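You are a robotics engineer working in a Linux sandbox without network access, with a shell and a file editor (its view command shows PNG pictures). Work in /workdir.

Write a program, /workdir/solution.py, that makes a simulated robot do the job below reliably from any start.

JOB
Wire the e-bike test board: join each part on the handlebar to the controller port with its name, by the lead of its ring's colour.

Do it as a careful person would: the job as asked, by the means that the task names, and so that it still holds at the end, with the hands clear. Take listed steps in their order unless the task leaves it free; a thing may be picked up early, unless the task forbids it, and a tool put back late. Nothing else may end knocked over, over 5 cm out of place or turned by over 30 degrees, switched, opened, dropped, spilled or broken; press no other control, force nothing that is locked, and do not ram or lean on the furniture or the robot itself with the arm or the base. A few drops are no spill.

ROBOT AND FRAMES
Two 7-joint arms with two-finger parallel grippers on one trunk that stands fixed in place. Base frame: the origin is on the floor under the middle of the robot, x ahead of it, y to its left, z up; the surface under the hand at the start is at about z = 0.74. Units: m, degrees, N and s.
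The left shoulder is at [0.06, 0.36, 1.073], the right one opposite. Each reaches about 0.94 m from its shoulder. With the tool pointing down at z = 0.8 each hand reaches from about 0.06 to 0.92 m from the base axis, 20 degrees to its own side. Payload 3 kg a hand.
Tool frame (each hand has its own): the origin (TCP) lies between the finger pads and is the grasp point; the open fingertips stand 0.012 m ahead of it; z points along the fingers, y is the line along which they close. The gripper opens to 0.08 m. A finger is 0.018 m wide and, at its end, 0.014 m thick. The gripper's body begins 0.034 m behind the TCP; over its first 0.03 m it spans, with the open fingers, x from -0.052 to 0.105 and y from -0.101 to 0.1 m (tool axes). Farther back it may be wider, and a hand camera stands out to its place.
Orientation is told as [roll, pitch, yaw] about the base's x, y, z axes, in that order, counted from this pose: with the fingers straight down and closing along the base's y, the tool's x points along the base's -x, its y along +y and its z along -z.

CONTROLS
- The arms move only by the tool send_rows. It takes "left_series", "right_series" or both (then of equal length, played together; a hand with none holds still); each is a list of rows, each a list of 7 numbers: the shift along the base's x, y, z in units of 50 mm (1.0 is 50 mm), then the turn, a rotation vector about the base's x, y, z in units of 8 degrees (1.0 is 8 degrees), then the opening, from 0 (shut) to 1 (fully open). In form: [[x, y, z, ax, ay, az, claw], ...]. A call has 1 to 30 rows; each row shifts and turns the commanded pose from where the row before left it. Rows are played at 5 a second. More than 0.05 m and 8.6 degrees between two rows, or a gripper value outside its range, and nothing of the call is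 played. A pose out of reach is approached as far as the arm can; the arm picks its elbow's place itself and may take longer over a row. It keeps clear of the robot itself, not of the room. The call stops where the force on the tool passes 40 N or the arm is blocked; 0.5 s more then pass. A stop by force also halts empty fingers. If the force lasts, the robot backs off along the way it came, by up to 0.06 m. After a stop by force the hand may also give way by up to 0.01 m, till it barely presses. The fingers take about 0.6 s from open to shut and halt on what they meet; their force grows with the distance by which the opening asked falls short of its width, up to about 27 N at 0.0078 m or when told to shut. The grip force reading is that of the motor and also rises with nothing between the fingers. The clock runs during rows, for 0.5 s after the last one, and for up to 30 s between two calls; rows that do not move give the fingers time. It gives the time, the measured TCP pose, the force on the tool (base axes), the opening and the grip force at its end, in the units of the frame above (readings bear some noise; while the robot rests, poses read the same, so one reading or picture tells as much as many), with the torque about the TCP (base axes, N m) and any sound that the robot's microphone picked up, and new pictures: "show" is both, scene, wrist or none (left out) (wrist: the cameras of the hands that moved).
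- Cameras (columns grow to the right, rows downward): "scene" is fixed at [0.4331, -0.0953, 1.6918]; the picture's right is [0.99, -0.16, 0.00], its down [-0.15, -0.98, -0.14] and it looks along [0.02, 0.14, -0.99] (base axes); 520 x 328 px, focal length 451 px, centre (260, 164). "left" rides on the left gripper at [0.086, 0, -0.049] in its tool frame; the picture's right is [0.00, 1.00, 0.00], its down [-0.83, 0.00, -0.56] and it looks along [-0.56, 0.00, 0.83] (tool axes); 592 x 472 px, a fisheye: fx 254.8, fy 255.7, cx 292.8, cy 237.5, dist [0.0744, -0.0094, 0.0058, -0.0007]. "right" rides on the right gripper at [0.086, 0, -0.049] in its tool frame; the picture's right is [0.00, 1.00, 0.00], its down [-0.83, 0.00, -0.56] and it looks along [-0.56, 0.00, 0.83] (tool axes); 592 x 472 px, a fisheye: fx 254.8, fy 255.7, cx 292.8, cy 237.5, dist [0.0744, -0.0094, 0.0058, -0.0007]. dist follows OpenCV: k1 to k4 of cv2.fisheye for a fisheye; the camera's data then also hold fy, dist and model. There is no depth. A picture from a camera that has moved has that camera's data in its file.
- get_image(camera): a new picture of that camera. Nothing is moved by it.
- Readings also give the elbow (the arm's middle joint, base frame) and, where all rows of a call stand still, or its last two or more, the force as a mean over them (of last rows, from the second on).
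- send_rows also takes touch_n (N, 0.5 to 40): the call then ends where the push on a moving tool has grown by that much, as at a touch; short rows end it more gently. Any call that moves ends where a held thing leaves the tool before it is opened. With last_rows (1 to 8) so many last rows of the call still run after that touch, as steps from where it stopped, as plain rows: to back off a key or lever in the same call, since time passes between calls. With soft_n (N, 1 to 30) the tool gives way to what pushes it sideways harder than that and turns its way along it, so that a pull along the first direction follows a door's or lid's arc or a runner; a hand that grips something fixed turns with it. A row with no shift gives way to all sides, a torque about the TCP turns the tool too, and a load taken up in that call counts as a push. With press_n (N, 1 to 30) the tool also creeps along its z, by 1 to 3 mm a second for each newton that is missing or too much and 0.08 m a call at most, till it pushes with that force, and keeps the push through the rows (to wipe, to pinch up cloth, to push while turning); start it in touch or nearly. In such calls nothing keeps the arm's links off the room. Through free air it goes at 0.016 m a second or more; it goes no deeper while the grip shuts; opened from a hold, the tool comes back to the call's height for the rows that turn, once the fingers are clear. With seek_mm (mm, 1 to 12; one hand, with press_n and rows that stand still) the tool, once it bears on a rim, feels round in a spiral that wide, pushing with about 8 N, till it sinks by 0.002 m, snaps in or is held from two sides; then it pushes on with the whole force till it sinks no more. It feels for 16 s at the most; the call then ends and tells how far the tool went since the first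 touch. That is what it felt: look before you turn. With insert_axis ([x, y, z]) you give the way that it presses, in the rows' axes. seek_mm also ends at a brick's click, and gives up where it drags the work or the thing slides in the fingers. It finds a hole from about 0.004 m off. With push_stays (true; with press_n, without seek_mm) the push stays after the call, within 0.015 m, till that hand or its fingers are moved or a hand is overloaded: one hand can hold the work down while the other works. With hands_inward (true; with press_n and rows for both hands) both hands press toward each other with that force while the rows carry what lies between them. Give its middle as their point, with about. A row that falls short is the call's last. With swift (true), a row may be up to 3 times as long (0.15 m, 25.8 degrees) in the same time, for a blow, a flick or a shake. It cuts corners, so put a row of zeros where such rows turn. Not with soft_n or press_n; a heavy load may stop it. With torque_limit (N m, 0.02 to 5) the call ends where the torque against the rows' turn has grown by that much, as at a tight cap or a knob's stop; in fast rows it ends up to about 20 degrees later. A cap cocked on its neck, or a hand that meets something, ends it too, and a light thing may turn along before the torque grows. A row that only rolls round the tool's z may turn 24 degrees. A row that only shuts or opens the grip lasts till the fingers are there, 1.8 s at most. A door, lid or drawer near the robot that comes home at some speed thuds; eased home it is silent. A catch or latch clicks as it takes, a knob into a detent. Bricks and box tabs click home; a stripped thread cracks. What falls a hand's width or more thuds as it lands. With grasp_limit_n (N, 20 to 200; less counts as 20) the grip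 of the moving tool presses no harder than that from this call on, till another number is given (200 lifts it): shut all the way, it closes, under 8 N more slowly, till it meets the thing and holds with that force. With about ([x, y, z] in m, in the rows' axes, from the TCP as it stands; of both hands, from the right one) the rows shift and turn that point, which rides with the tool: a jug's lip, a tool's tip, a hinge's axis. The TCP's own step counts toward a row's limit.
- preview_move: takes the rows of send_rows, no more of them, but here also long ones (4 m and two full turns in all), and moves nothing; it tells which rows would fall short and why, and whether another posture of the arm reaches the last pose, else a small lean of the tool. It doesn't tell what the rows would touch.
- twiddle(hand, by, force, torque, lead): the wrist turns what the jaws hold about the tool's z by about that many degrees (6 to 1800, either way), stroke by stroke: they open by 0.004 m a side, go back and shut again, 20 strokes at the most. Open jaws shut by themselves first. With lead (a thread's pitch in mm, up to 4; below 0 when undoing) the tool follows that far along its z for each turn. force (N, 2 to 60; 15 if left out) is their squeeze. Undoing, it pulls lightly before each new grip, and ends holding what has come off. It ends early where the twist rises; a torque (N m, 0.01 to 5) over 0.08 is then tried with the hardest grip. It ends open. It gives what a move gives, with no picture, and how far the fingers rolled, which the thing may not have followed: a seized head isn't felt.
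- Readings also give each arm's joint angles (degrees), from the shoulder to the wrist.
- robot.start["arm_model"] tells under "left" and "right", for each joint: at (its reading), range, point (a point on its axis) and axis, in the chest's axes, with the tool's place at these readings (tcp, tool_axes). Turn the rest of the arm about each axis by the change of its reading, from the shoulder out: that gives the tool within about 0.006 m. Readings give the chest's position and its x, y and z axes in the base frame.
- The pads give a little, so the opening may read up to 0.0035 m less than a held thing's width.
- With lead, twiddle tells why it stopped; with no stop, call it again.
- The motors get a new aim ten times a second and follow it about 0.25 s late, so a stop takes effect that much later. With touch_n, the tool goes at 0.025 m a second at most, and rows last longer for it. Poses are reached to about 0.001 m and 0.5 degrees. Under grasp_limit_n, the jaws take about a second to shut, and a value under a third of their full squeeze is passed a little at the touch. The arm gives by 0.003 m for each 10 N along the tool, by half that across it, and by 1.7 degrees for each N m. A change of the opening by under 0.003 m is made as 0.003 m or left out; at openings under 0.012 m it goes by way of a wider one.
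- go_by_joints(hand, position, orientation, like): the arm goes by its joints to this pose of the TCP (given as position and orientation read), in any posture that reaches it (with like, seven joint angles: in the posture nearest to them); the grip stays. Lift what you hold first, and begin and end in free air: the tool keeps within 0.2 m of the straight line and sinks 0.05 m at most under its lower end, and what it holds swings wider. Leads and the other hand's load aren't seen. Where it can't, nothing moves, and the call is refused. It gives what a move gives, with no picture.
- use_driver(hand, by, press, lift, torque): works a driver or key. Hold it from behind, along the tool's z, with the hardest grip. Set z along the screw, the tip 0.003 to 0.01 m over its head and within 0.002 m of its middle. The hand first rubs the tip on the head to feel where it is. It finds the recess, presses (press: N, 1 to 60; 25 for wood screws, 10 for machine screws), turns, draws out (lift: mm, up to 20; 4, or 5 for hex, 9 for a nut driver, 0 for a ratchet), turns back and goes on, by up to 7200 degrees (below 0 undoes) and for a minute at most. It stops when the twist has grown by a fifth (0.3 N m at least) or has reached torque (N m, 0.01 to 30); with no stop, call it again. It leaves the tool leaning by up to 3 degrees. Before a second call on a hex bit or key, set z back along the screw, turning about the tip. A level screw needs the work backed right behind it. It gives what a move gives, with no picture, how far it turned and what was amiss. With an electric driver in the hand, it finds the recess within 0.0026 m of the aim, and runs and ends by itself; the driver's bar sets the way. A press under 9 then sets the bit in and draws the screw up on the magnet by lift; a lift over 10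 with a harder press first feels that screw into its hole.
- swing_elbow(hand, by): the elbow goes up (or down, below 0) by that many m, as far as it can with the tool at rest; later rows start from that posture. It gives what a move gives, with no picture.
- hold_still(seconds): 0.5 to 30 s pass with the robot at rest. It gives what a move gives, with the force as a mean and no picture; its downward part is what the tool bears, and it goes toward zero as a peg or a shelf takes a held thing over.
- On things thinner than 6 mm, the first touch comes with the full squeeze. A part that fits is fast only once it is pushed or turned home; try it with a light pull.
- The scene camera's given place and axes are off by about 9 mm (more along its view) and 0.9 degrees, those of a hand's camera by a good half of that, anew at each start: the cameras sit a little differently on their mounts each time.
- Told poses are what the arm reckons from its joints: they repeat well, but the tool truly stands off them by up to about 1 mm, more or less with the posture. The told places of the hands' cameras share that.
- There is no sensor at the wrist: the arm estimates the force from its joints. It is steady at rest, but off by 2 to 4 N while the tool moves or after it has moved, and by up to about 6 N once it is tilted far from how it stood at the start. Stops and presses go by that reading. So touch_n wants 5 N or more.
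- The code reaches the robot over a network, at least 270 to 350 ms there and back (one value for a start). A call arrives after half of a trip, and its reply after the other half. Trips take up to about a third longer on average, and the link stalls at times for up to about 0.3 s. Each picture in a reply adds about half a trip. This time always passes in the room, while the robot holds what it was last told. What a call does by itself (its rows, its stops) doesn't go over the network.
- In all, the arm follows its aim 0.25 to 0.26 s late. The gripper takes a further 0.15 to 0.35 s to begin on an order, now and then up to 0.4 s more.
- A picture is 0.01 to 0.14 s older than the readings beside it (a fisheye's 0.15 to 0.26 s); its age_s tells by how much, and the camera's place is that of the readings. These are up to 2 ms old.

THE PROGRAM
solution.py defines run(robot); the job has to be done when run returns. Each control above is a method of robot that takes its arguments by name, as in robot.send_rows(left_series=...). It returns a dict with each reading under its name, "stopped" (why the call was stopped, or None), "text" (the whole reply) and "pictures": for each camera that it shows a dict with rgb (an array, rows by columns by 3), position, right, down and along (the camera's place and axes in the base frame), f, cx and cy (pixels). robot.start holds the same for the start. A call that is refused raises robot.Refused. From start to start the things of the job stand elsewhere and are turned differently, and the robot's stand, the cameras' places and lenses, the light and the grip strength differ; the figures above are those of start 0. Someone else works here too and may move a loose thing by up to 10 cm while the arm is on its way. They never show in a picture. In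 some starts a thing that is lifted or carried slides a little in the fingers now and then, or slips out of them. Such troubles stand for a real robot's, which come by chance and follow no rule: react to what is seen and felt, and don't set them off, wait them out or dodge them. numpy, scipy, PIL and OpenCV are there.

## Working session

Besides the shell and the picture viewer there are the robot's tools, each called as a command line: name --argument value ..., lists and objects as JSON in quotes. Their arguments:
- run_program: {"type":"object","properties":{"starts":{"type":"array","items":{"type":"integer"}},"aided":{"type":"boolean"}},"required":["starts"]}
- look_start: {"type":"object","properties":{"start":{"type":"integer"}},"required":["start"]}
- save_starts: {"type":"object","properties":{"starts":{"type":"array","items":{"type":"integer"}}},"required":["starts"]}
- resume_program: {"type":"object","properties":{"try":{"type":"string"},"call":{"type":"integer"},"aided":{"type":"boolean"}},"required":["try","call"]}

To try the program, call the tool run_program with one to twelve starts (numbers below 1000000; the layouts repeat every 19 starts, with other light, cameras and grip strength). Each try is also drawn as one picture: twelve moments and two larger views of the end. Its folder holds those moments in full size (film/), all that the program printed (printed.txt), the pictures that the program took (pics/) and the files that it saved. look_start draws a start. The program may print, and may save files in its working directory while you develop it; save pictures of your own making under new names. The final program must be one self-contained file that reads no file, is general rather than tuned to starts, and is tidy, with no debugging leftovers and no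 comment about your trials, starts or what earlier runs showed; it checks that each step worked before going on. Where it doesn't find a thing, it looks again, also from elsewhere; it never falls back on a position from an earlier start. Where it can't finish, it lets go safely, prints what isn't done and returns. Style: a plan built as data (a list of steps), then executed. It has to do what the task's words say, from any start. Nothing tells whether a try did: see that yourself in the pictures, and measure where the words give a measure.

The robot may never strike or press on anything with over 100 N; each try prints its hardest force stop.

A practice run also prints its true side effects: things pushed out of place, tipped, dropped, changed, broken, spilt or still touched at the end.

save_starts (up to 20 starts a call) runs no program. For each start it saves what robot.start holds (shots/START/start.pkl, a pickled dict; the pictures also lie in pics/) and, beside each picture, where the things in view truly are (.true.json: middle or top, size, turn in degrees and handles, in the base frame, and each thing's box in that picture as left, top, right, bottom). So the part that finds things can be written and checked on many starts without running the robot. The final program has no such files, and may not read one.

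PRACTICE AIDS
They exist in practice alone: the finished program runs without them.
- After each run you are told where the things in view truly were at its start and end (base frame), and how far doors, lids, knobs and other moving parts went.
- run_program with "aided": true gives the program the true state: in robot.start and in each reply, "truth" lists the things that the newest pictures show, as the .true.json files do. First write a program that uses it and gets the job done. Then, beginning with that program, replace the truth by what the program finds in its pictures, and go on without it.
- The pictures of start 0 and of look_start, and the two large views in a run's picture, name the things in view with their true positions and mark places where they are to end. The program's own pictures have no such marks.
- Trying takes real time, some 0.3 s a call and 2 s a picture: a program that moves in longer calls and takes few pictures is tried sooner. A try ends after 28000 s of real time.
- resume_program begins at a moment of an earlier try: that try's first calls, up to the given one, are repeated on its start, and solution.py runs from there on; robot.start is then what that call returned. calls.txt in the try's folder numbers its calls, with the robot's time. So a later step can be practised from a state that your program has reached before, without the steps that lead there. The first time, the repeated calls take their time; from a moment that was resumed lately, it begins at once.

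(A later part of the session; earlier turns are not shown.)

View /workdir/v/m.png

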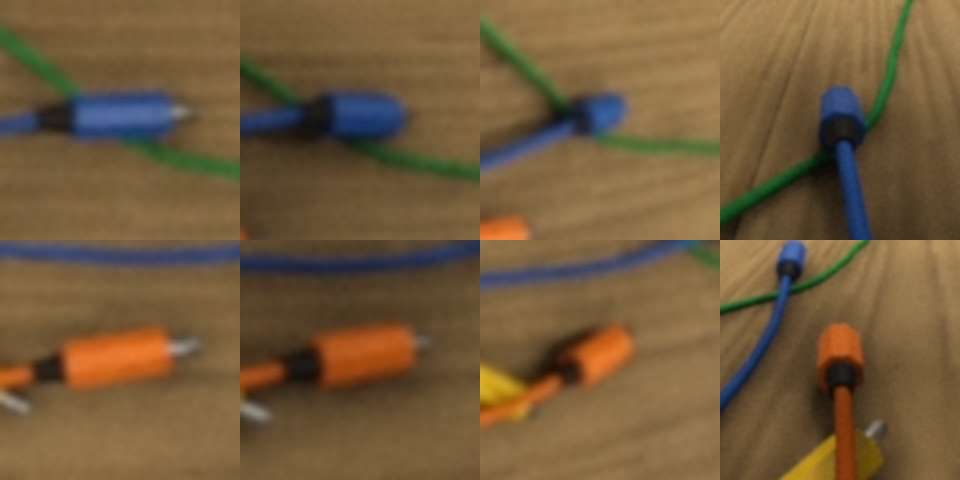

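```bash
cd /workdir && wc -l src/*.py && cat src/p4_leads.py
```

```text
   35 src/dev_rec.py
  256 src/p1_base.py
   77 src/p2_board.py
  109 src/p3_read.py
  228 src/p4_leads.py
  227 src/p5_grasp.py
  565 src/p6_bench.py
    2 src/x_cfg.py
   15 src/x_dbg.py
   26 src/x_fault.py
    9 src/x_high.py
   18 src/x_ins.py
   26 src/x_lay.py
   20 src/x_lay2.py
   25 src/x_lay3.py
   14 src/x_lay4.py
   33 src/x_lay5.py
   37 src/x_lay6.py
   22 src/x_lay7.py
   18 src/x_lay8.py
   13 src/x_obl.py
   12 src/x_see.py
   17 src/x_see2.py
   30 src/x_survey.py
 1834 total


# ------------------------------------------------------------------------------------------------ leads

BODY_HALF, BODY_RADIUS, BOOT_LENGTH, PIN_LENGTH = 0.014, 0.0065, 0.010, 0.010


def box_corners(low, high):
    return np.array([[x, y, z] for x in (low[0], high[0]) for y in (low[1], high[1]) for z in (low[2], high[2])])


def finger_boxes(width):
    """The pads and the fingers behind them, as (low, high) corners in the tool frame."""
    inner = width / 2
    right = [((-0.009, inner, -0.012), (0.009, inner + 0.014, 0.012)),
             ((-0.010, inner + 0.004, -0.022), (0.010, inner + 0.021, -0.012)),
             ((-0.011, inner + 0.008, -0.036), (0.011, inner + 0.027, -0.022))]
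    return right + [((low[0], -high[1], low[2]), (high[0], -low[1], high[2])) for low, high in right]


class Look(View):
    """A hand camera's view with its pixels sorted: the leads' colours, black, and what the hand itself hides."""

    def __init__(self, picture, frame, mount, palette, tcp, axes, width):
        super().__init__(picture, frame, mount)
        self.covers, self.black = palette.classify(self.rgb)
        self.coloured = np.sum(self.covers, 0)
        hidden = (ndimage.maximum_filter(self.rgb.max(2), 9) < 14).astype(np.uint8)
        palm = [((-0.03, y, -0.07), (0.03, y + 0.02, -0.033)) for y in np.arange(-0.11, 0.1, 0.02)]
        for box in finger_boxes(width) + palm:
            outline = cv2.convexHull(self.project(tcp + box_corners(*box) @ axes.T).round().astype(np.int32))
            cv2.fillConvexPoly(hidden, outline, 1)
        self.hidden = hidden.astype(bool)


@dataclass
class Plug:
    lead: int
    centre: np.ndarray
    heading: float
    pitch: float = 0.0
    score: float = 0.0

    @property
    def axis(self):
        return direction(self.heading, self.pitch)

    def section(self, *rings):
        """Points on circles round the axis, each given as (distance ahead of the centre, radius)."""
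        side = direction(self.heading + 90)
        angles = np.arange(12)[:, None] * (math.pi / 6)
        circle = np.cos(angles) * side + np.sin(angles) * np.cross(self.axis, side)
        return np.vstack([self.centre + ahead * self.axis + radius * circle for ahead, radius in rings])

    def body(self):
        return self.section((-BODY_HALF, BODY_RADIUS + 0.0003), (BODY_HALF, BODY_RADIUS + 0.0003))

    def boot(self):
        return self.section((-BODY_HALF, 0.005), (-BODY_HALF - BOOT_LENGTH, 0.003))

    def surface(self, cable=0.0):
        """Points all over the pin, the body, the boot and a length of cable."""
        profile = [(-0.024 - cable, 0.0025), (-0.024, 0.003), (-0.0141, 0.005), (-0.014, BODY_RADIUS),
                   (0.014, BODY_RADIUS), (0.0141, 0.0027), (0.024, 0.0027)]
        places = np.arange(profile[0][0], 0.0241, 0.002)
        return self.section(*zip(places, np.interp(places, *zip(*profile))))

    def cable(self):
        return self.section((-BODY_HALF - BOOT_LENGTH, 0.0026), (-BODY_HALF - BOOT_LENGTH - 0.016, 0.0055))


def outline_distance(corners, pixels):
    """How far pixels lie outside (above zero) the convex outline of some corners."""
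    hull = cv2.convexHull(corners.astype(np.float32), returnPoints=False)[:, 0]
    edges = corners[np.roll(hull, -1)] - corners[hull]
    normals = np.c_[edges[:, 1], -edges[:, 0]] / np.maximum(np.linalg.norm(edges, axis=1), 1e-9)[:, None]
    return (normals @ pixels.T - (normals * corners[hull]).sum(1)[:, None]).max(0)


class Patch:
    """The pixels of one look round a plug, for comparing them with its silhouette."""

    def __init__(self, look, plug, margin):
        self.look = look
        self.scale = look.focal[0] / np.linalg.norm(plug.centre - look.position)
        reach = BODY_HALF + BOOT_LENGTH
        corners = look.project(plug.section((-reach, BODY_RADIUS), (reach, BODY_RADIUS)))
        low = np.maximum(corners.min(0) - margin * self.scale, 0).astype(int)
        high = np.minimum(corners.max(0) + margin * self.scale, look.black.shape[::-1]).astype(int)
        stride = max(1, round(self.scale * 0.0006))
        pixels = np.mgrid[low[0]:max(low[0], high[0]):stride, low[1]:max(low[1], high[1]):stride].reshape(2, -1).T
        pixels = pixels[outline_distance(corners, pixels) < margin * self.scale]
        at = (pixels[:, 1], pixels[:, 0])
        self.pixels, self.cover, self.black = pixels.astype(float), look.covers[plug.lead][at], look.black[at]
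        self.weight = (1 - look.coloured[at] + self.cover) * np.maximum(~look.hidden[at], self.cover)
        self.softness = 0.45 + 0.00015 * self.scale
        self.unit = stride / (self.scale * 0.001)

    def silhouettes(self, plug):
        """How much of each pixel the body, the boot and the first bit of cable cover."""
        outlines = (self.look.project(part) for part in (plug.body(), plug.boot(), plug.cable()))
        body, boot, cable = (0.5 - 0.5 * np.tanh(outline_distance(outline, self.pixels) / (2 * self.softness))
                             for outline in outlines)
        if plug.axis @ (plug.centre - BODY_HALF * plug.axis - self.look.position) > 0:
            return body * (1 - boot) * (1 - cable), boot * (1 - cable), cable
        return body, boot * (1 - body), cable * (1 - boot) * (1 - body)

    def residuals(self, plug):
        body, boot, cable = self.silhouettes(plug)
        colour = body + cable * self.cover - self.cover
        return (np.stack([colour, 0.8 * boot * (1 - self.black)]) * self.weight * math.sqrt(self.unit)).ravel()

    def evidence(self, plug):
        """Sums of (agreement, area) for the body being coloured, its surroundings not, and the boot being black."""
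        body, boot, cable = self.silhouettes(plug)
        near = abs(outline_distance(self.look.project(plug.body()), self.pixels) / self.scale - 0.004) < 0.0018
        areas = np.stack([body > 0.7, near & (boot + cable < 0.15), boot > 0.6]) * self.weight * self.unit ** 2
        return np.c_[(areas * [self.cover, 1 - self.cover, self.black]).sum(1), areas.sum(1)]


def fit_plug(looks, start, spread=(0.01, 0.01, 0.01, 30.0, 15.0), margin=0.006):
    """Refine a plug's pose on its silhouettes.

    `spread` tells how far the pose may plausibly be from `start`: along the plug, sideways, up, in heading and pitch.
    """
    patches = [patch for patch in (Patch(look, start, margin) for look in looks) if len(patch.pixels) > 30]
    if not patches:
        return Plug(start.lead, start.centre, start.heading, start.pitch)
    side = direction(start.heading + 90)
    basis = np.array([start.axis, side, np.cross(start.axis, side)])
    steps = np.array([0.001, 0.001, 0.001, 3.0, 3.0])

    def posed(x):
        x = x * steps
        return Plug(start.lead, start.centre + x[:3] @ basis, start.heading + x[3], start.pitch + x[4])

    def residuals(x):
        return np.concatenate([patch.residuals(posed(x)) for patch in patches] + [1.5 * x * steps / spread])

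    x, now, damping = np.zeros(5), residuals(np.zeros(5)), 1.0
    for _ in range(14):
        slope = np.stack([(residuals(x + 0.15 * nudge) - now) / 0.15 for nudge in np.eye(5)], 1)
        change = -np.linalg.solve(slope.T @ slope + damping * np.eye(5), slope.T @ now)
        tries = [(residuals(x + stride * change), stride) for stride in (1.0, 2.5)]
        after, stride = min(tries, key=lambda t: t[0] @ t[0])
        if after @ after < now @ now:
            x, now = x + stride * change, after
        else:
            damping *= 8
        if np.abs(change).max() < 0.03:
            break
    plug = posed(x)
    plug.score = plug_score(patches, plug)
    return plug


def plug_score(patches, plug):
    """Near 1 where the pictures show a plug in this pose; low for a bare cable."""
    agreement, area = sum(patch.evidence(plug) for patch in patches).T
    body, around, _ = agreement / (area + 5.0)
    return body + around - 1 - 0.5 * (area[2] - agreement[2]) / (area[2] + 5.0)


def carve(looks, lead_count):
    """For each lead the points that all looks agree to be of its colour, and how thick it appears there."""
    step = 0.003
    voxels = np.mgrid[-0.33:0.5:step, -0.29:0.048:step, 0.002:0.125:step].reshape(3, -1).T.astype(np.float32)
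    possible = np.full(len(voxels), 2 ** lead_count - 1, np.uint8)
    sightings = []
    for look in looks:
        masks = [(cover > 0.5).astype(np.uint8) for cover in look.covers]
        seen = sum(cv2.dilate(mask, np.ones((3, 3))) << lead for lead, mask in enumerate(masks))
        allowed = np.where(look.hidden | (look.coloured > 0.5), 255, seen).astype(np.uint8)
        pixels = look.project(voxels).round().astype(np.int32) + 1
        at = (pixels[:, 1].clip(0, seen.shape[0] + 1), pixels[:, 0].clip(0, seen.shape[1] + 1))
        possible &= np.pad(allowed, 1, constant_values=255)[at]
        keep = possible > 0
        voxels, possible = voxels[keep], possible[keep]
        sightings.append((look, masks, np.pad(seen, 1)))
    clouds = []
    for lead in range(lead_count):
        points = voxels[possible >> lead & 1 > 0]
        votes, radii = np.zeros(len(points)), np.zeros(len(points))
        for look, masks, seen in sightings:
            pixels = look.project(points).round().astype(np.int32) + 1
            at = (pixels[:, 1].clip(0, seen.shape[0] - 1), pixels[:, 0].clip(0, seen.shape[1] - 1))
            votes += seen[at] >> lead & 1
            depth = np.pad(cv2.distanceTransform(masks[lead], cv2.DIST_L2, 5), 1)[at]
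            radii += depth * np.linalg.norm(points - look.position, axis=1) / look.focal[0]
        sure = votes >= np.where((points[:, 2] > 0.016) & (radii < 0.0045 * votes), len(looks), len(looks) - 1)
        sure &= (points[:, 1] < 0.02) | (points[:, 2] < RINGS[0, 2] - 0.014)
        clouds.append((points[sure].astype(float), radii[sure] / votes[sure]))
    return clouds


def on_table(looks, plug):
    """A plug that seems to lie about flat, or to reach into the table, is fitted again as lying on it."""
    underside = plug.body()[:, 2].min()
    if underside > 0.0025 or (underside > -0.0015 and abs(plug.pitch) > 6):
        return plug
    flat = fit_plug(looks, Plug(plug.lead, np.r_[plug.centre[:2], BODY_RADIUS], plug.heading),
                    spread=(0.01, 0.01, 0.0002, 30.0, 0.5))
    return Plug(flat.lead, np.r_[flat.centre[:2], BODY_RADIUS], flat.heading, 0.0, flat.score)


def find_plugs(looks, lead, points, radii, wanted):
    """Up to `wanted` plugs of a lead, found by fitting the thickest places of its cloud."""
    plugs, open_ = [], radii > 0.0038
    for _ in range(wanted + 3):
        if len(plugs) == wanted or not open_.any():
            break
        peak = points[np.argmax(radii * open_)]
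        lump = open_ & (np.linalg.norm(points - peak, axis=1) < 0.026)
        open_ &= ~lump
        weights = (radii[lump] - 0.0035) ** 2
        centre = np.average(points[lump], 0, weights)
        patches = [Patch(look, Plug(lead, centre, 0.0), 0.02) for look in looks]
        patches = [patch for patch in patches if len(patch.pixels)]
        guesses = [Plug(lead, centre, heading, pitch) for heading in range(-180, 180, 20)
                   for pitch in ((0,) if centre[2] < 0.022 else (0, -45))]
        guess = max(guesses, key=lambda plug: plug_score(patches, plug))
        fits = [on_table(looks, fit_plug(looks, plug))
                for plug in (guess, Plug(lead, centre, guess.heading + 180, -guess.pitch))]
        plug = on_table(looks, fit_plug(looks, max(fits, key=lambda plug: plug.score)))
        if plug.score > 0.45 and all(np.linalg.norm(plug.centre - other.centre) > 0.012 for other in plugs):
            plug.heading = wrap(plug.heading)
            plugs.append(plug)
    return plugs
```

```bash
cd /workdir && cat src/p6_bench.py | head -420
```

```text
# ------------------------------------------------------------------------------------------------ steps

SEATS = MARKS - BODY_HALF * N
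SEATED_PLUG_BOX = np.array([(-0.007, -0.04, -0.007), (0.007, 0.0, 0.007)])
TRAVEL_HEIGHT = 0.2
RELEASE_OPENING = 0.02
PLUG_WIDTHS = (0.0105, 0.0128)
ON_THE_RIM = 0.008

BOARD_SEARCH = [("left", (0.25, 0.6, 1.1, 0, 0), "scene"), ("right", (0.3, -0.6, 1.1, 0, 0), "scene"),
                ("right", (0.52, -0.05, 1.15, 45, -15), "right")]
OVERVIEW_POSES = [(0.0, -0.09, 0.2, 90, 30), (0.06, -0.13, 0.22, 95, 30), (-0.06, -0.11, 0.18, 85, 35)]
READINGS = [[(-0.10, -0.04, 0.14, 70, 30), (0.0, -0.03, 0.125, 90, 32), (0.10, -0.04, 0.14, 110, 30)],
            [(0.07, -0.03, 0.13, 100, 35), (0.0, -0.05, 0.14, 90, 38), (-0.07, -0.03, 0.13, 80, 35)]]
SURVEYS = [[(0.27, -0.05, 0.21, 90, -18), (0.10, -0.15, 0.19, 90, 0), (-0.08, -0.03, 0.22, 90, -18)],
           [(0.36, -0.14, 0.22, 90, 0), (0.20, -0.03, 0.21, 90, -22), (0.02, -0.17, 0.22, 90, -8)],
           [(0.12, -0.04, 0.21, 90, -22), (-0.04, -0.18, 0.20, 90, -5), (-0.2, -0.04, 0.21, 90, -20)]]


def tilt_for(socket):
    """How far the hand leans on a plug so that it keeps off what stands above the socket."""
    return 20.0 if socket < len(PORTS) else 28.0


def has_room(socket, hold):
    """Whether a plug is held well enough, and at a lean that the hand has room for at a socket."""
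    least = 6.0 if socket < len(PORTS) else 17.5
    return least <= hold.tilt <= tilt_for(socket) + 10 and hold.below < tip_depth(hold.tilt) - 0.0015


class Bench:
    """The right arm at the board, what it has found out, and the steps it can take."""

    def __init__(self, robot):
        self.robot = robot
        self.arm = Arm(robot, "right")
        self.mount = np.zeros(6)
        self.pictures = []
        self.palette = None
        self.sockets = []
        self.snapped = set()
        self.seated = set()
        self.pressed = set()
        self.depths = {}
        self.columns = {}
        self.misses = []
        self.scene = None
        self.scene_is_fresh = False
        self.grasp = None
        self.failed_grasps = []
        self.hold = None
        self.shifted_at = []
        self.way_out = []

    # Moving and looking.

    def travel(self, pose):
        """Go to a pose with the empty hand, over the top of everything."""
        pose = self.arm.within_reach(pose)
        over = self.arm.within_reach(raised(pose, TRAVEL_HEIGHT))
        return self.arm.move(raised(self.arm.pose, TRAVEL_HEIGHT), over, pose)

    def carry(self, *poses, speed=0.16, turn=38.0):
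        """Go through poses with a plug in the fingers. A pose that the arm falls a little short of will do."""
        arm = self.arm
        poses = [arm.within_reach(pose) for pose in poses]
        arrived = arm.move(*poses, speed=speed, turn=turn)
        if not (arrived or arm.reply["stopped"]):
            nearest = np.argmin([np.linalg.norm(pose[:3] - arm.pose[:3]) for pose in poses])
            arrived = arm.move(*poses[nearest:], speed=speed / 2) or np.linalg.norm(poses[-1][:3] - arm.pose[:3]) < 0.01
        if arm.width < PLUG_WIDTHS[0]:
            raise Trouble("the plug slipped out of the fingers")
        if not arrived:
            raise Trouble("the hand was held up on its way")

    def look(self):
        arm = self.arm
        return Look(arm.picture(), arm.frame, self.mount, self.palette, arm.pose[:3], arm.axes, arm.width)

    def calibrate(self, marks, *reaches):
        for reach in reaches:
            self.arm.frame, self.mount, agreeing = calibrate(self.pictures, self.arm.frame, self.mount, marks, reach)
        return agreeing

    def loose_ends(self, lead):
        return [socket for socket in self.sockets[lead] if socket not in self.seated]

    def anchor(self, lead):
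        """Where the lead is already plugged in, or None."""
        return next((SEATS[socket] for socket in self.sockets[lead] if socket in self.seated), None)

    def has_crept(self, socket):
        """Whether a seated plug looks less deep than it did just after it was pushed in."""
        depths = self.depths.get(socket)
        return bool(depths) and depths[0] - depths[-1] > 0.0012

    def home(self, socket, hold):
        """The tool pose at which a held plug is seated, corrected by where the earlier ones went home."""
        return shifted(hold.pose(SEATS[socket], FACING), np.median(self.misses, 0) if self.misses else 0.0)

    def clear_column(self, socket, lead):
        """How far beside a socket the hand meets the fewest cables on its way down."""
        u, n, z = (np.vstack(self.scene.without([lead]).clouds) - MARKS[socket]).T
        u = u[(n > -0.07) & (n < -0.005) & (z > 0.012)]
        return min(span(0.06, 0.005), key=lambda aside: ramp(abs(u - aside), 0.028, 0.012).sum() + 500 * abs(aside))

    def way_in(self, socket, hold, aside):
        """Poses down a column beside a socket, and across to a little before and above it."""
        before = shifted(self.home(socket, hold), 0.018 * Z - 0.024 * N)
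        column = shifted(before, aside * U)
        return [raised(shifted(column, 0.027 * Z - 0.01 * N), 0.13), shifted(column, 0.022 * Z), column, before]

    # Steps that only look.

    def find_board(self):
        """Find the board with the scene camera as one arm after the other makes way, or else with the hand's."""
        arms = {"left": Arm(self.robot, "left"), "right": self.arm}
        for side, pose, camera in BOARD_SEARCH:
            arms[side].move(pose)
            frame = locate_board(self.arm.picture(camera))
            if frame is not None:
                self.arm.frame = frame
                return
        raise Trouble("the board is not in sight")

    def find_sockets(self):
        rough = self.arm.frame
        for pose in OVERVIEW_POSES:
            self.arm.frame, self.mount = rough, np.zeros(6)
            self.travel(pose)
            self.pictures = [self.arm.picture()]
            self.calibrate(range(len(PORTS), len(MARKS)), 0.035)
            if self.calibrate(range(len(MARKS)), 0.008) >= 6:
                return
        raise Trouble("the ports and rings were not made out")

    def read_names(self):
        """Pair each part with the port of its name, and learn the rings' colours."""
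        first = len(self.pictures)
        for poses in READINGS:
            for pose in poses:
                self.arm.move(pose)
                self.pictures.append(self.arm.picture())
            self.calibrate(range(len(MARKS)), 0.008, 0.003)
            views = [View(picture, self.arm.frame, self.mount) for picture in self.pictures[first:]]
            ports, margin = match_names(views)
            note("names", ports, round(margin, 2))
            if margin > (0.1 if poses is READINGS[-1] else 0.25):
                self.palette = Palette(views)
                self.sockets = [(int(port), len(PORTS) + lead) for lead, port in enumerate(ports)]
                return
        raise Trouble("the names could not be told apart")

    def survey(self, poses):
        """Look the table over: which plugs are seated, and where the loose ones and the cables lie."""
        arm, shots = self.arm, []
        arm.move(raised(arm.pose, TRAVEL_HEIGHT))
        arm.opening = FULL_OPENING
        arm.unwind()
        for pose in poses:
            self.travel(pose)
            shots.append((arm.picture(), arm.reading()))
        if self.scene is None:
            self.pictures += [picture for picture, _ in shots]
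            self.calibrate(range(len(MARKS)), 0.008, 0.003)
        looks = [Look(picture, arm.frame, self.mount, self.palette, arm.frame.from_base(pose[:3]),
                      arm.frame.axes.T @ tool_axes(*pose[3:]), FULL_OPENING) for picture, pose in shots]
        self.scene, self.scene_is_fresh, self.seated = Scene([], [], self.failed_grasps), True, set()
        for lead, (points, radii) in enumerate(carve(looks, len(RINGS))):
            for socket in self.snapped.intersection(self.sockets[lead]):
                plug = fit_plug(looks, Plug(lead, SEATS[socket], FACING), spread=(0.006, 0.001, 0.001, 2.0, 2.0))
                note("seat", lead, socket, True, plug.centre - SEATS[socket], plug.score)
                if plug.score > 0.12 and np.linalg.norm(plug.centre - SEATS[socket]) < 0.009:
                    self.seated.add(socket)
                    if poses is SURVEYS[0]:
                        self.depths[socket].append(plug.centre[1])
                    radii = radii * (np.linalg.norm(points - SEATS[socket], axis=1) > 0.022)
                    self.scene.fixtures.append(tuple(MARKS[socket] + SEATED_PLUG_BOX))
            self.scene.clouds.append(points)
            self.scene.plugs.append(find_plugs(looks, lead, points, radii, len(self.loose_ends(lead))))
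        note("scene", self.scene, arm.frame, self.mount)

    def look_over(self):
        """Survey the table; a plug that seems to have left its socket is looked at again from elsewhere."""
        for poses in SURVEYS[:2]:
            self.survey(poses)
            if self.seated == self.snapped:
                break
        self.snapped = set(self.seated)

    def find_grasp(self, lead, tilt, tolerance):
        for poses in SURVEYS:
            if not self.scene_is_fresh:
                self.survey(poses)
            self.scene_is_fresh = False
            grasp = choose_grasp(self.scene, lead, tilt, self.arm, tolerance)
            all_seen = len(self.scene.plugs[lead]) == len(self.loose_ends(lead))
            if grasp and (all_seen or grasp.cost < 5 or poses is SURVEYS[-1]):
                return grasp
        raise Trouble("no plug of it lies where the hand can take it")

    # Steps that handle a plug.

    def pick(self, grasp):
        arm, self.grasp = self.arm, grasp
        arm.opening = grasp.opening
        if not self.travel(shifted(grasp.pose, 0.055 * Z)):
            raise Trouble("the hand did not get over the plug")
        plug = fit_plug([self.look()], grasp.plug, spread=(0.005, 0.005, 0.0003, 10.0, 1.0))
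        note("hover", grasp, plug)
        moved, side = plug.centre - grasp.plug.centre, direction(grasp.pose[3] + 90)
        if plug.score < 0.35 or np.linalg.norm(moved) > 0.006:
            raise Trouble("the plug is no longer where it was seen")
        pose = shifted(grasp.pose, (moved @ side) * side)
        near = shifted(pose, 0.004 * Z)
        if arm.move(shifted(pose, 0.025 * Z), near, speed=0.025, touch_n=7):
            arm.move(shifted(pose, np.clip(near[2] - arm.pose[2], -0.0015, 0.0015) * Z), speed=0.006, touch_n=7)
        if arm.pose[2] > pose[2] + 0.0045:
            raise Trouble("a finger came down on something")
        self.close_on(grasp.plug, PLUG_WIDTHS[1] if grasp.square else 0.03)

    def close_on(self, plug, widest):
        self.arm.grip(0.0)
        if not PLUG_WIDTHS[0] < self.arm.width < widest:
            raise Trouble("the fingers did not close on the plug alone")
        self.hold = Hold.of(plug, self.arm.pose)

    def set_down(self, spot, heading):
        """Lay the held plug on the table and let go."""
        arm = self.arm
        pose = self.hold.pose(np.r_[spot, BODY_RADIUS], heading)
        pose[3] = arm.nearest_heading(pose)
        pose = arm.within_reach(pose)
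        self.carry(raised(pose, arm.pose[2]), shifted(pose, 0.025 * Z))
        arm.move(shifted(pose, 0.001 * Z), speed=0.025, touch_n=7)
        self.release()

    def release(self):
        self.hold = None
        self.arm.grip(np.clip(self.arm.width + 0.006, RELEASE_OPENING, FULL_OPENING))

    def free_spot(self, lead, spots, wish, heading):
        """Of some places for a plug, a new one near `wish` where the hand can take it and the other leads keep off."""
        others = np.vstack(self.scene.without([lead]).clouds + [np.ones((1, 3))])[:, :2]
        tilt, forward = tilt_for(self.loose_ends(lead)[0]), direction(heading)

        def merit(spot):
            pose = grasp_pose(Plug(lead, np.r_[spot, BODY_RADIUS], heading), heading, tilt, ahead=-0.006)
            takeable = (self.arm.reaches(shifted(pose, 0.016 * forward))
                        and hand_fits(shifted(pose, 0.006 * N), 0.022, self.scene.fixtures))
            clearance = min(np.linalg.norm(others - spot - ahead * forward[:2], axis=1).min()
                            for ahead in (-0.015, 0.0, 0.015))
            is_new = np.linalg.norm(spot - self.grasp.plug.centre[:2]) > 0.01
            return takeable + 0.02 * is_new + min(clearance, 0.035) - 0.1 * np.linalg.norm((spot - wish) * (1, 2))

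        return max(np.array(spots), key=merit)

    def rest_free_end(self, flip=0):
        """Lay down the free end of a lead that is plugged in at its other end."""
        anchor = self.anchor(self.hold.lead)
        reach, turn = (0.27, 0) if anchor[2] < 0.06 else (0.23, -20)
        spots = [anchor[:2] + reach * direction(angle + turn)[:2] for angle in range(-33, -14, 3)]
        self.set_down(self.free_spot(self.hold.lead, spots, spots[2], 10), 10 + flip)

    def relocate(self, grasp):
        """Move a plug that was pinched anyhow to where it can be taken squarely."""
        lead, u = grasp.plug.lead, grasp.plug.centre[0]
        flip = 180 if abs(wrap(grasp.pose[3] - grasp.plug.heading)) > 90 else 0
        lanes = np.arange(-0.1, -0.165, -0.01)
        self.carry(*self.lift_out())
        if self.anchor(lead) is not None:
            self.rest_free_end(flip)
        elif self.scene.is_right_end(grasp.plug):
            spots = list(itertools.product(np.arange(0.24, 0.37, 0.02), lanes))
            self.set_down(self.free_spot(lead, spots, (np.clip(u + 0.05, 0.3, 0.36), -0.11), 0), flip)
        else:
            spots = list(itertools.product(np.arange(-0.21, -0.09, 0.02), lanes))
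            self.set_down(self.free_spot(lead, spots, (np.clip(u - 0.03, -0.21, -0.1), -0.135), 180), 180 - flip)

    def lift_out(self):
        """The first poses after a pick: up off the table, and out to where the hand can turn freely."""
        pose = raised(self.arm.pose, self.arm.pose[2] + 0.035)
        return [pose, np.r_[pose[0], min(pose[1], -0.105), pose[2:]]]

    def take(self, lead, tilt):
        """Take a loose plug squarely and deep; one that lies awkwardly is first moved to a better place."""
        for tolerance, shallowest in ((1.5, 0.0016), (2.5, 0.0016), (4.5, 0.005)):
            grasp = self.find_grasp(lead, tilt, tolerance)
            try:
                self.pick(grasp)
                if grasp.square and self.arm.pose[2] < grasp.pose[2] + shallowest:
                    return
                self.relocate(grasp)
            except Trouble:
                self.failed_grasps.append(grasp)
                raise
        raise Trouble("its plug could not be laid so that the hand can take it squarely")

    def landing(self, port):
        """Where the hanging end is laid out from: far enough to the right for it to be dragged in."""
        for u in np.arange(MARKS[port][0] + 0.33, 0.0, -0.01):
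            first = np.array([u + 0.05, -0.115, 0.34, 15, 50])
            if self.arm.reaches(first):
                return u, first

    def draw_out(self, port):
        """Pull the lead out lengthwise from among the others, till it stands on its other end."""
        *_, out = start = self.lift_out()
        u, end = self.landing(port)
        if self.scene.is_right_end(self.grasp.plug):
            self.carry(*start, (max(out[0] + 0.02, u - 0.06), (out[1] - 0.115) / 2, 0.14, 0, 30), end)
        else:
            self.carry(*start, (min(out[0], -0.24), -0.115, 0.15, 180, 30), (-0.28, -0.11, 0.38, 170, 50))
            self.carry_over(port)

    def carry_over(self, port):
        """Carry the hanging lead high over the wired ones to the landing place."""
        _, end = self.landing(port)
        u = self.arm.pose[0]
        self.carry((u, -0.08, 0.49, min(self.arm.pose[3], 150), 50), (0.27, -0.09, 0.49, 40, 50),
                   raised(end, 0.39), end, speed=0.12)

    def lay_tail(self, port):
        """Let the other end come under the hand, lay it on the table, and drag it in to where it can stay.

        The hand goes past its column and turns to the board on its way back, so that the cable is slack by then.
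        """
        u, end = self.landing(port)
        column = MARKS[port][0] + self.clear_column(port, self.hold.lead)
        self.carry(raised(end, 0.372), speed=0.03)
        self.carry((u + 0.035, -0.085, 0.366, 50, 50), (u, -0.07, 0.358, 90, 50), speed=0.04)
        self.carry((u - 0.11, -0.06, 0.34, 120, 45), (u - 0.22, -0.065, 0.27, 140, 30),
                   (u - 0.31, -0.065, 0.18, 140, 20), (min(u - 0.33, column - 0.048), -0.065, 0.15, 140, 20),
                   speed=0.11)
        self.arm.send(self.arm.rest(5))
        self.carry((column - 0.01, -0.065, 0.13, 135, 20), speed=0.05)

    def swing_in(self):
        """Lift the free end of a lead without pulling on the end that is plugged in."""
        pose, anchor = self.arm.pose, self.anchor(self.hold.lead)
        inward = unit((anchor - 0.08 * N - pose[:3]) * (1, 1, 0))
        low = raised(pose, pose[2] + 0.035)
        high = shifted(raised(pose, 0.15), 0.08 * inward)
        high[1] = min(high[1], -0.105)
        self.carry(low, np.r_[low[0], min(low[1], -0.105), low[2:]], high)

    def bring(self, socket):
        """Bring the held plug to a little before and above a socket."""
        self.columns[socket] = self.clear_column(socket, self.hold.lead)
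        note("column", socket, self.columns[socket])
        way = self.way_in(socket, self.hold, self.columns[socket])
        self.carry(*way[:2], speed=0.1, turn=25.0)
        self.way_out = way[::-1]
        self.carry(*way[2:], speed=0.06)

    def check_hold(self, socket):
        """See whether the plug has shifted in the fingers. Where it seems so for the third time, feeling decides."""
        arm = self.arm
        hold = self.hold.seen(View(arm.picture(), arm.frame, self.mount), self.palette, arm.pose)
        note("hold", self.hold, arm.pose, hold)
        if hold and has_room(socket, hold):
            self.hold = hold
        elif hold and self.shifted_at.count(socket) < 2:
            self.hold = hold
            self.shifted_at.append(socket)
            raise Trouble("the plug has shifted too far in the fingers")

    def push_home(self, socket, force, seek):
        """Push the held plug in, feeling for the hole first if its pin meets the rim; tells whether it snapped in."""
        arm, home = self.arm, self.home(socket, self.hold)
        self.carry(shifted(home, -0.024 * N), shifted(home, -(PIN_LENGTH + 0.005) * N), speed=0.03)
        arm.heard = ""
        arm.push(N, 10, 2.0)
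        note("touch", round(1e3 * (home[1] - arm.pose[1]), 1))
        if "snap" not in arm.heard and home[1] - arm.pose[1] > ON_THE_RIM:
            arm.push(N, force, 0.4, seek_mm=seek)
        if "snap" not in arm.heard and home[1] - arm.pose[1] <= ON_THE_RIM:
            arm.push(N, force, 1.2)
        note("seek", socket, home, arm.pose, home, arm.heard)
        return "snap" in arm.heard

    def plug_in(self, socket):
        arm = self.arm
        for force, seek in ((24, 4), (27, 7), (30, 10)):
            self.check_hold(socket)
            if self.push_home(socket, force, seek):
                self.misses.append(arm.pose[:3] - self.hold.pose(SEATS[socket], FACING)[:3])
                self.snapped.add(socket)
                self.seated.add(socket)
                self.pressed.clear()
                self.leave_seated(socket)
                return
            arm.withdraw(-0.017 * N, speed=0.03)
            self.carry(self.way_in(socket, self.hold, 0.0)[-1], speed=0.05)
        raise Trouble("the plug did not snap in")

    def leave_seated(self, socket):
        """Let go of a plug that has just been pushed home, and go out the way the hand came in."""
        self.depths[socket] = []
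        self.release()
        self.arm.withdraw(0.018 * Z - 0.008 * N, speed=0.06)
        self.arm.move(*self.way_out, speed=0.12)
        self.way_out = []

    def grip_seated(self, socket, lead, aside):
        arm, hold = self.arm, Hold(lead, 0.006, 0.0087, tilt_for(socket))
        way, home = self.way_in(socket, hold, aside), shifted(self.home(socket, hold), -0.001 * N)
        arm.opening, self.scene_is_fresh = RELEASE_OPENING, False
        if not (self.travel(way[0]) and arm.move(*way[1:], shifted(home, -0.01 * N), home, speed=0.05)):
            if arm.reply["stopped"] or np.linalg.norm(arm.pose[:3] - home[:3]) > 0.006:
                raise Trouble("the hand did not get to the seated plug")
        self.way_out = way[::-1]
        self.close_on(Plug(lead, SEATS[socket], FACING), PLUG_WIDTHS[1])

    def press_home(self, socket, lead):
        """Press a seated plug once more, in case a tug on its cable has drawn it out a little."""
        if socket in self.seated:
            self.grip_seated(socket, lead, self.clear_column(socket, lead))
```

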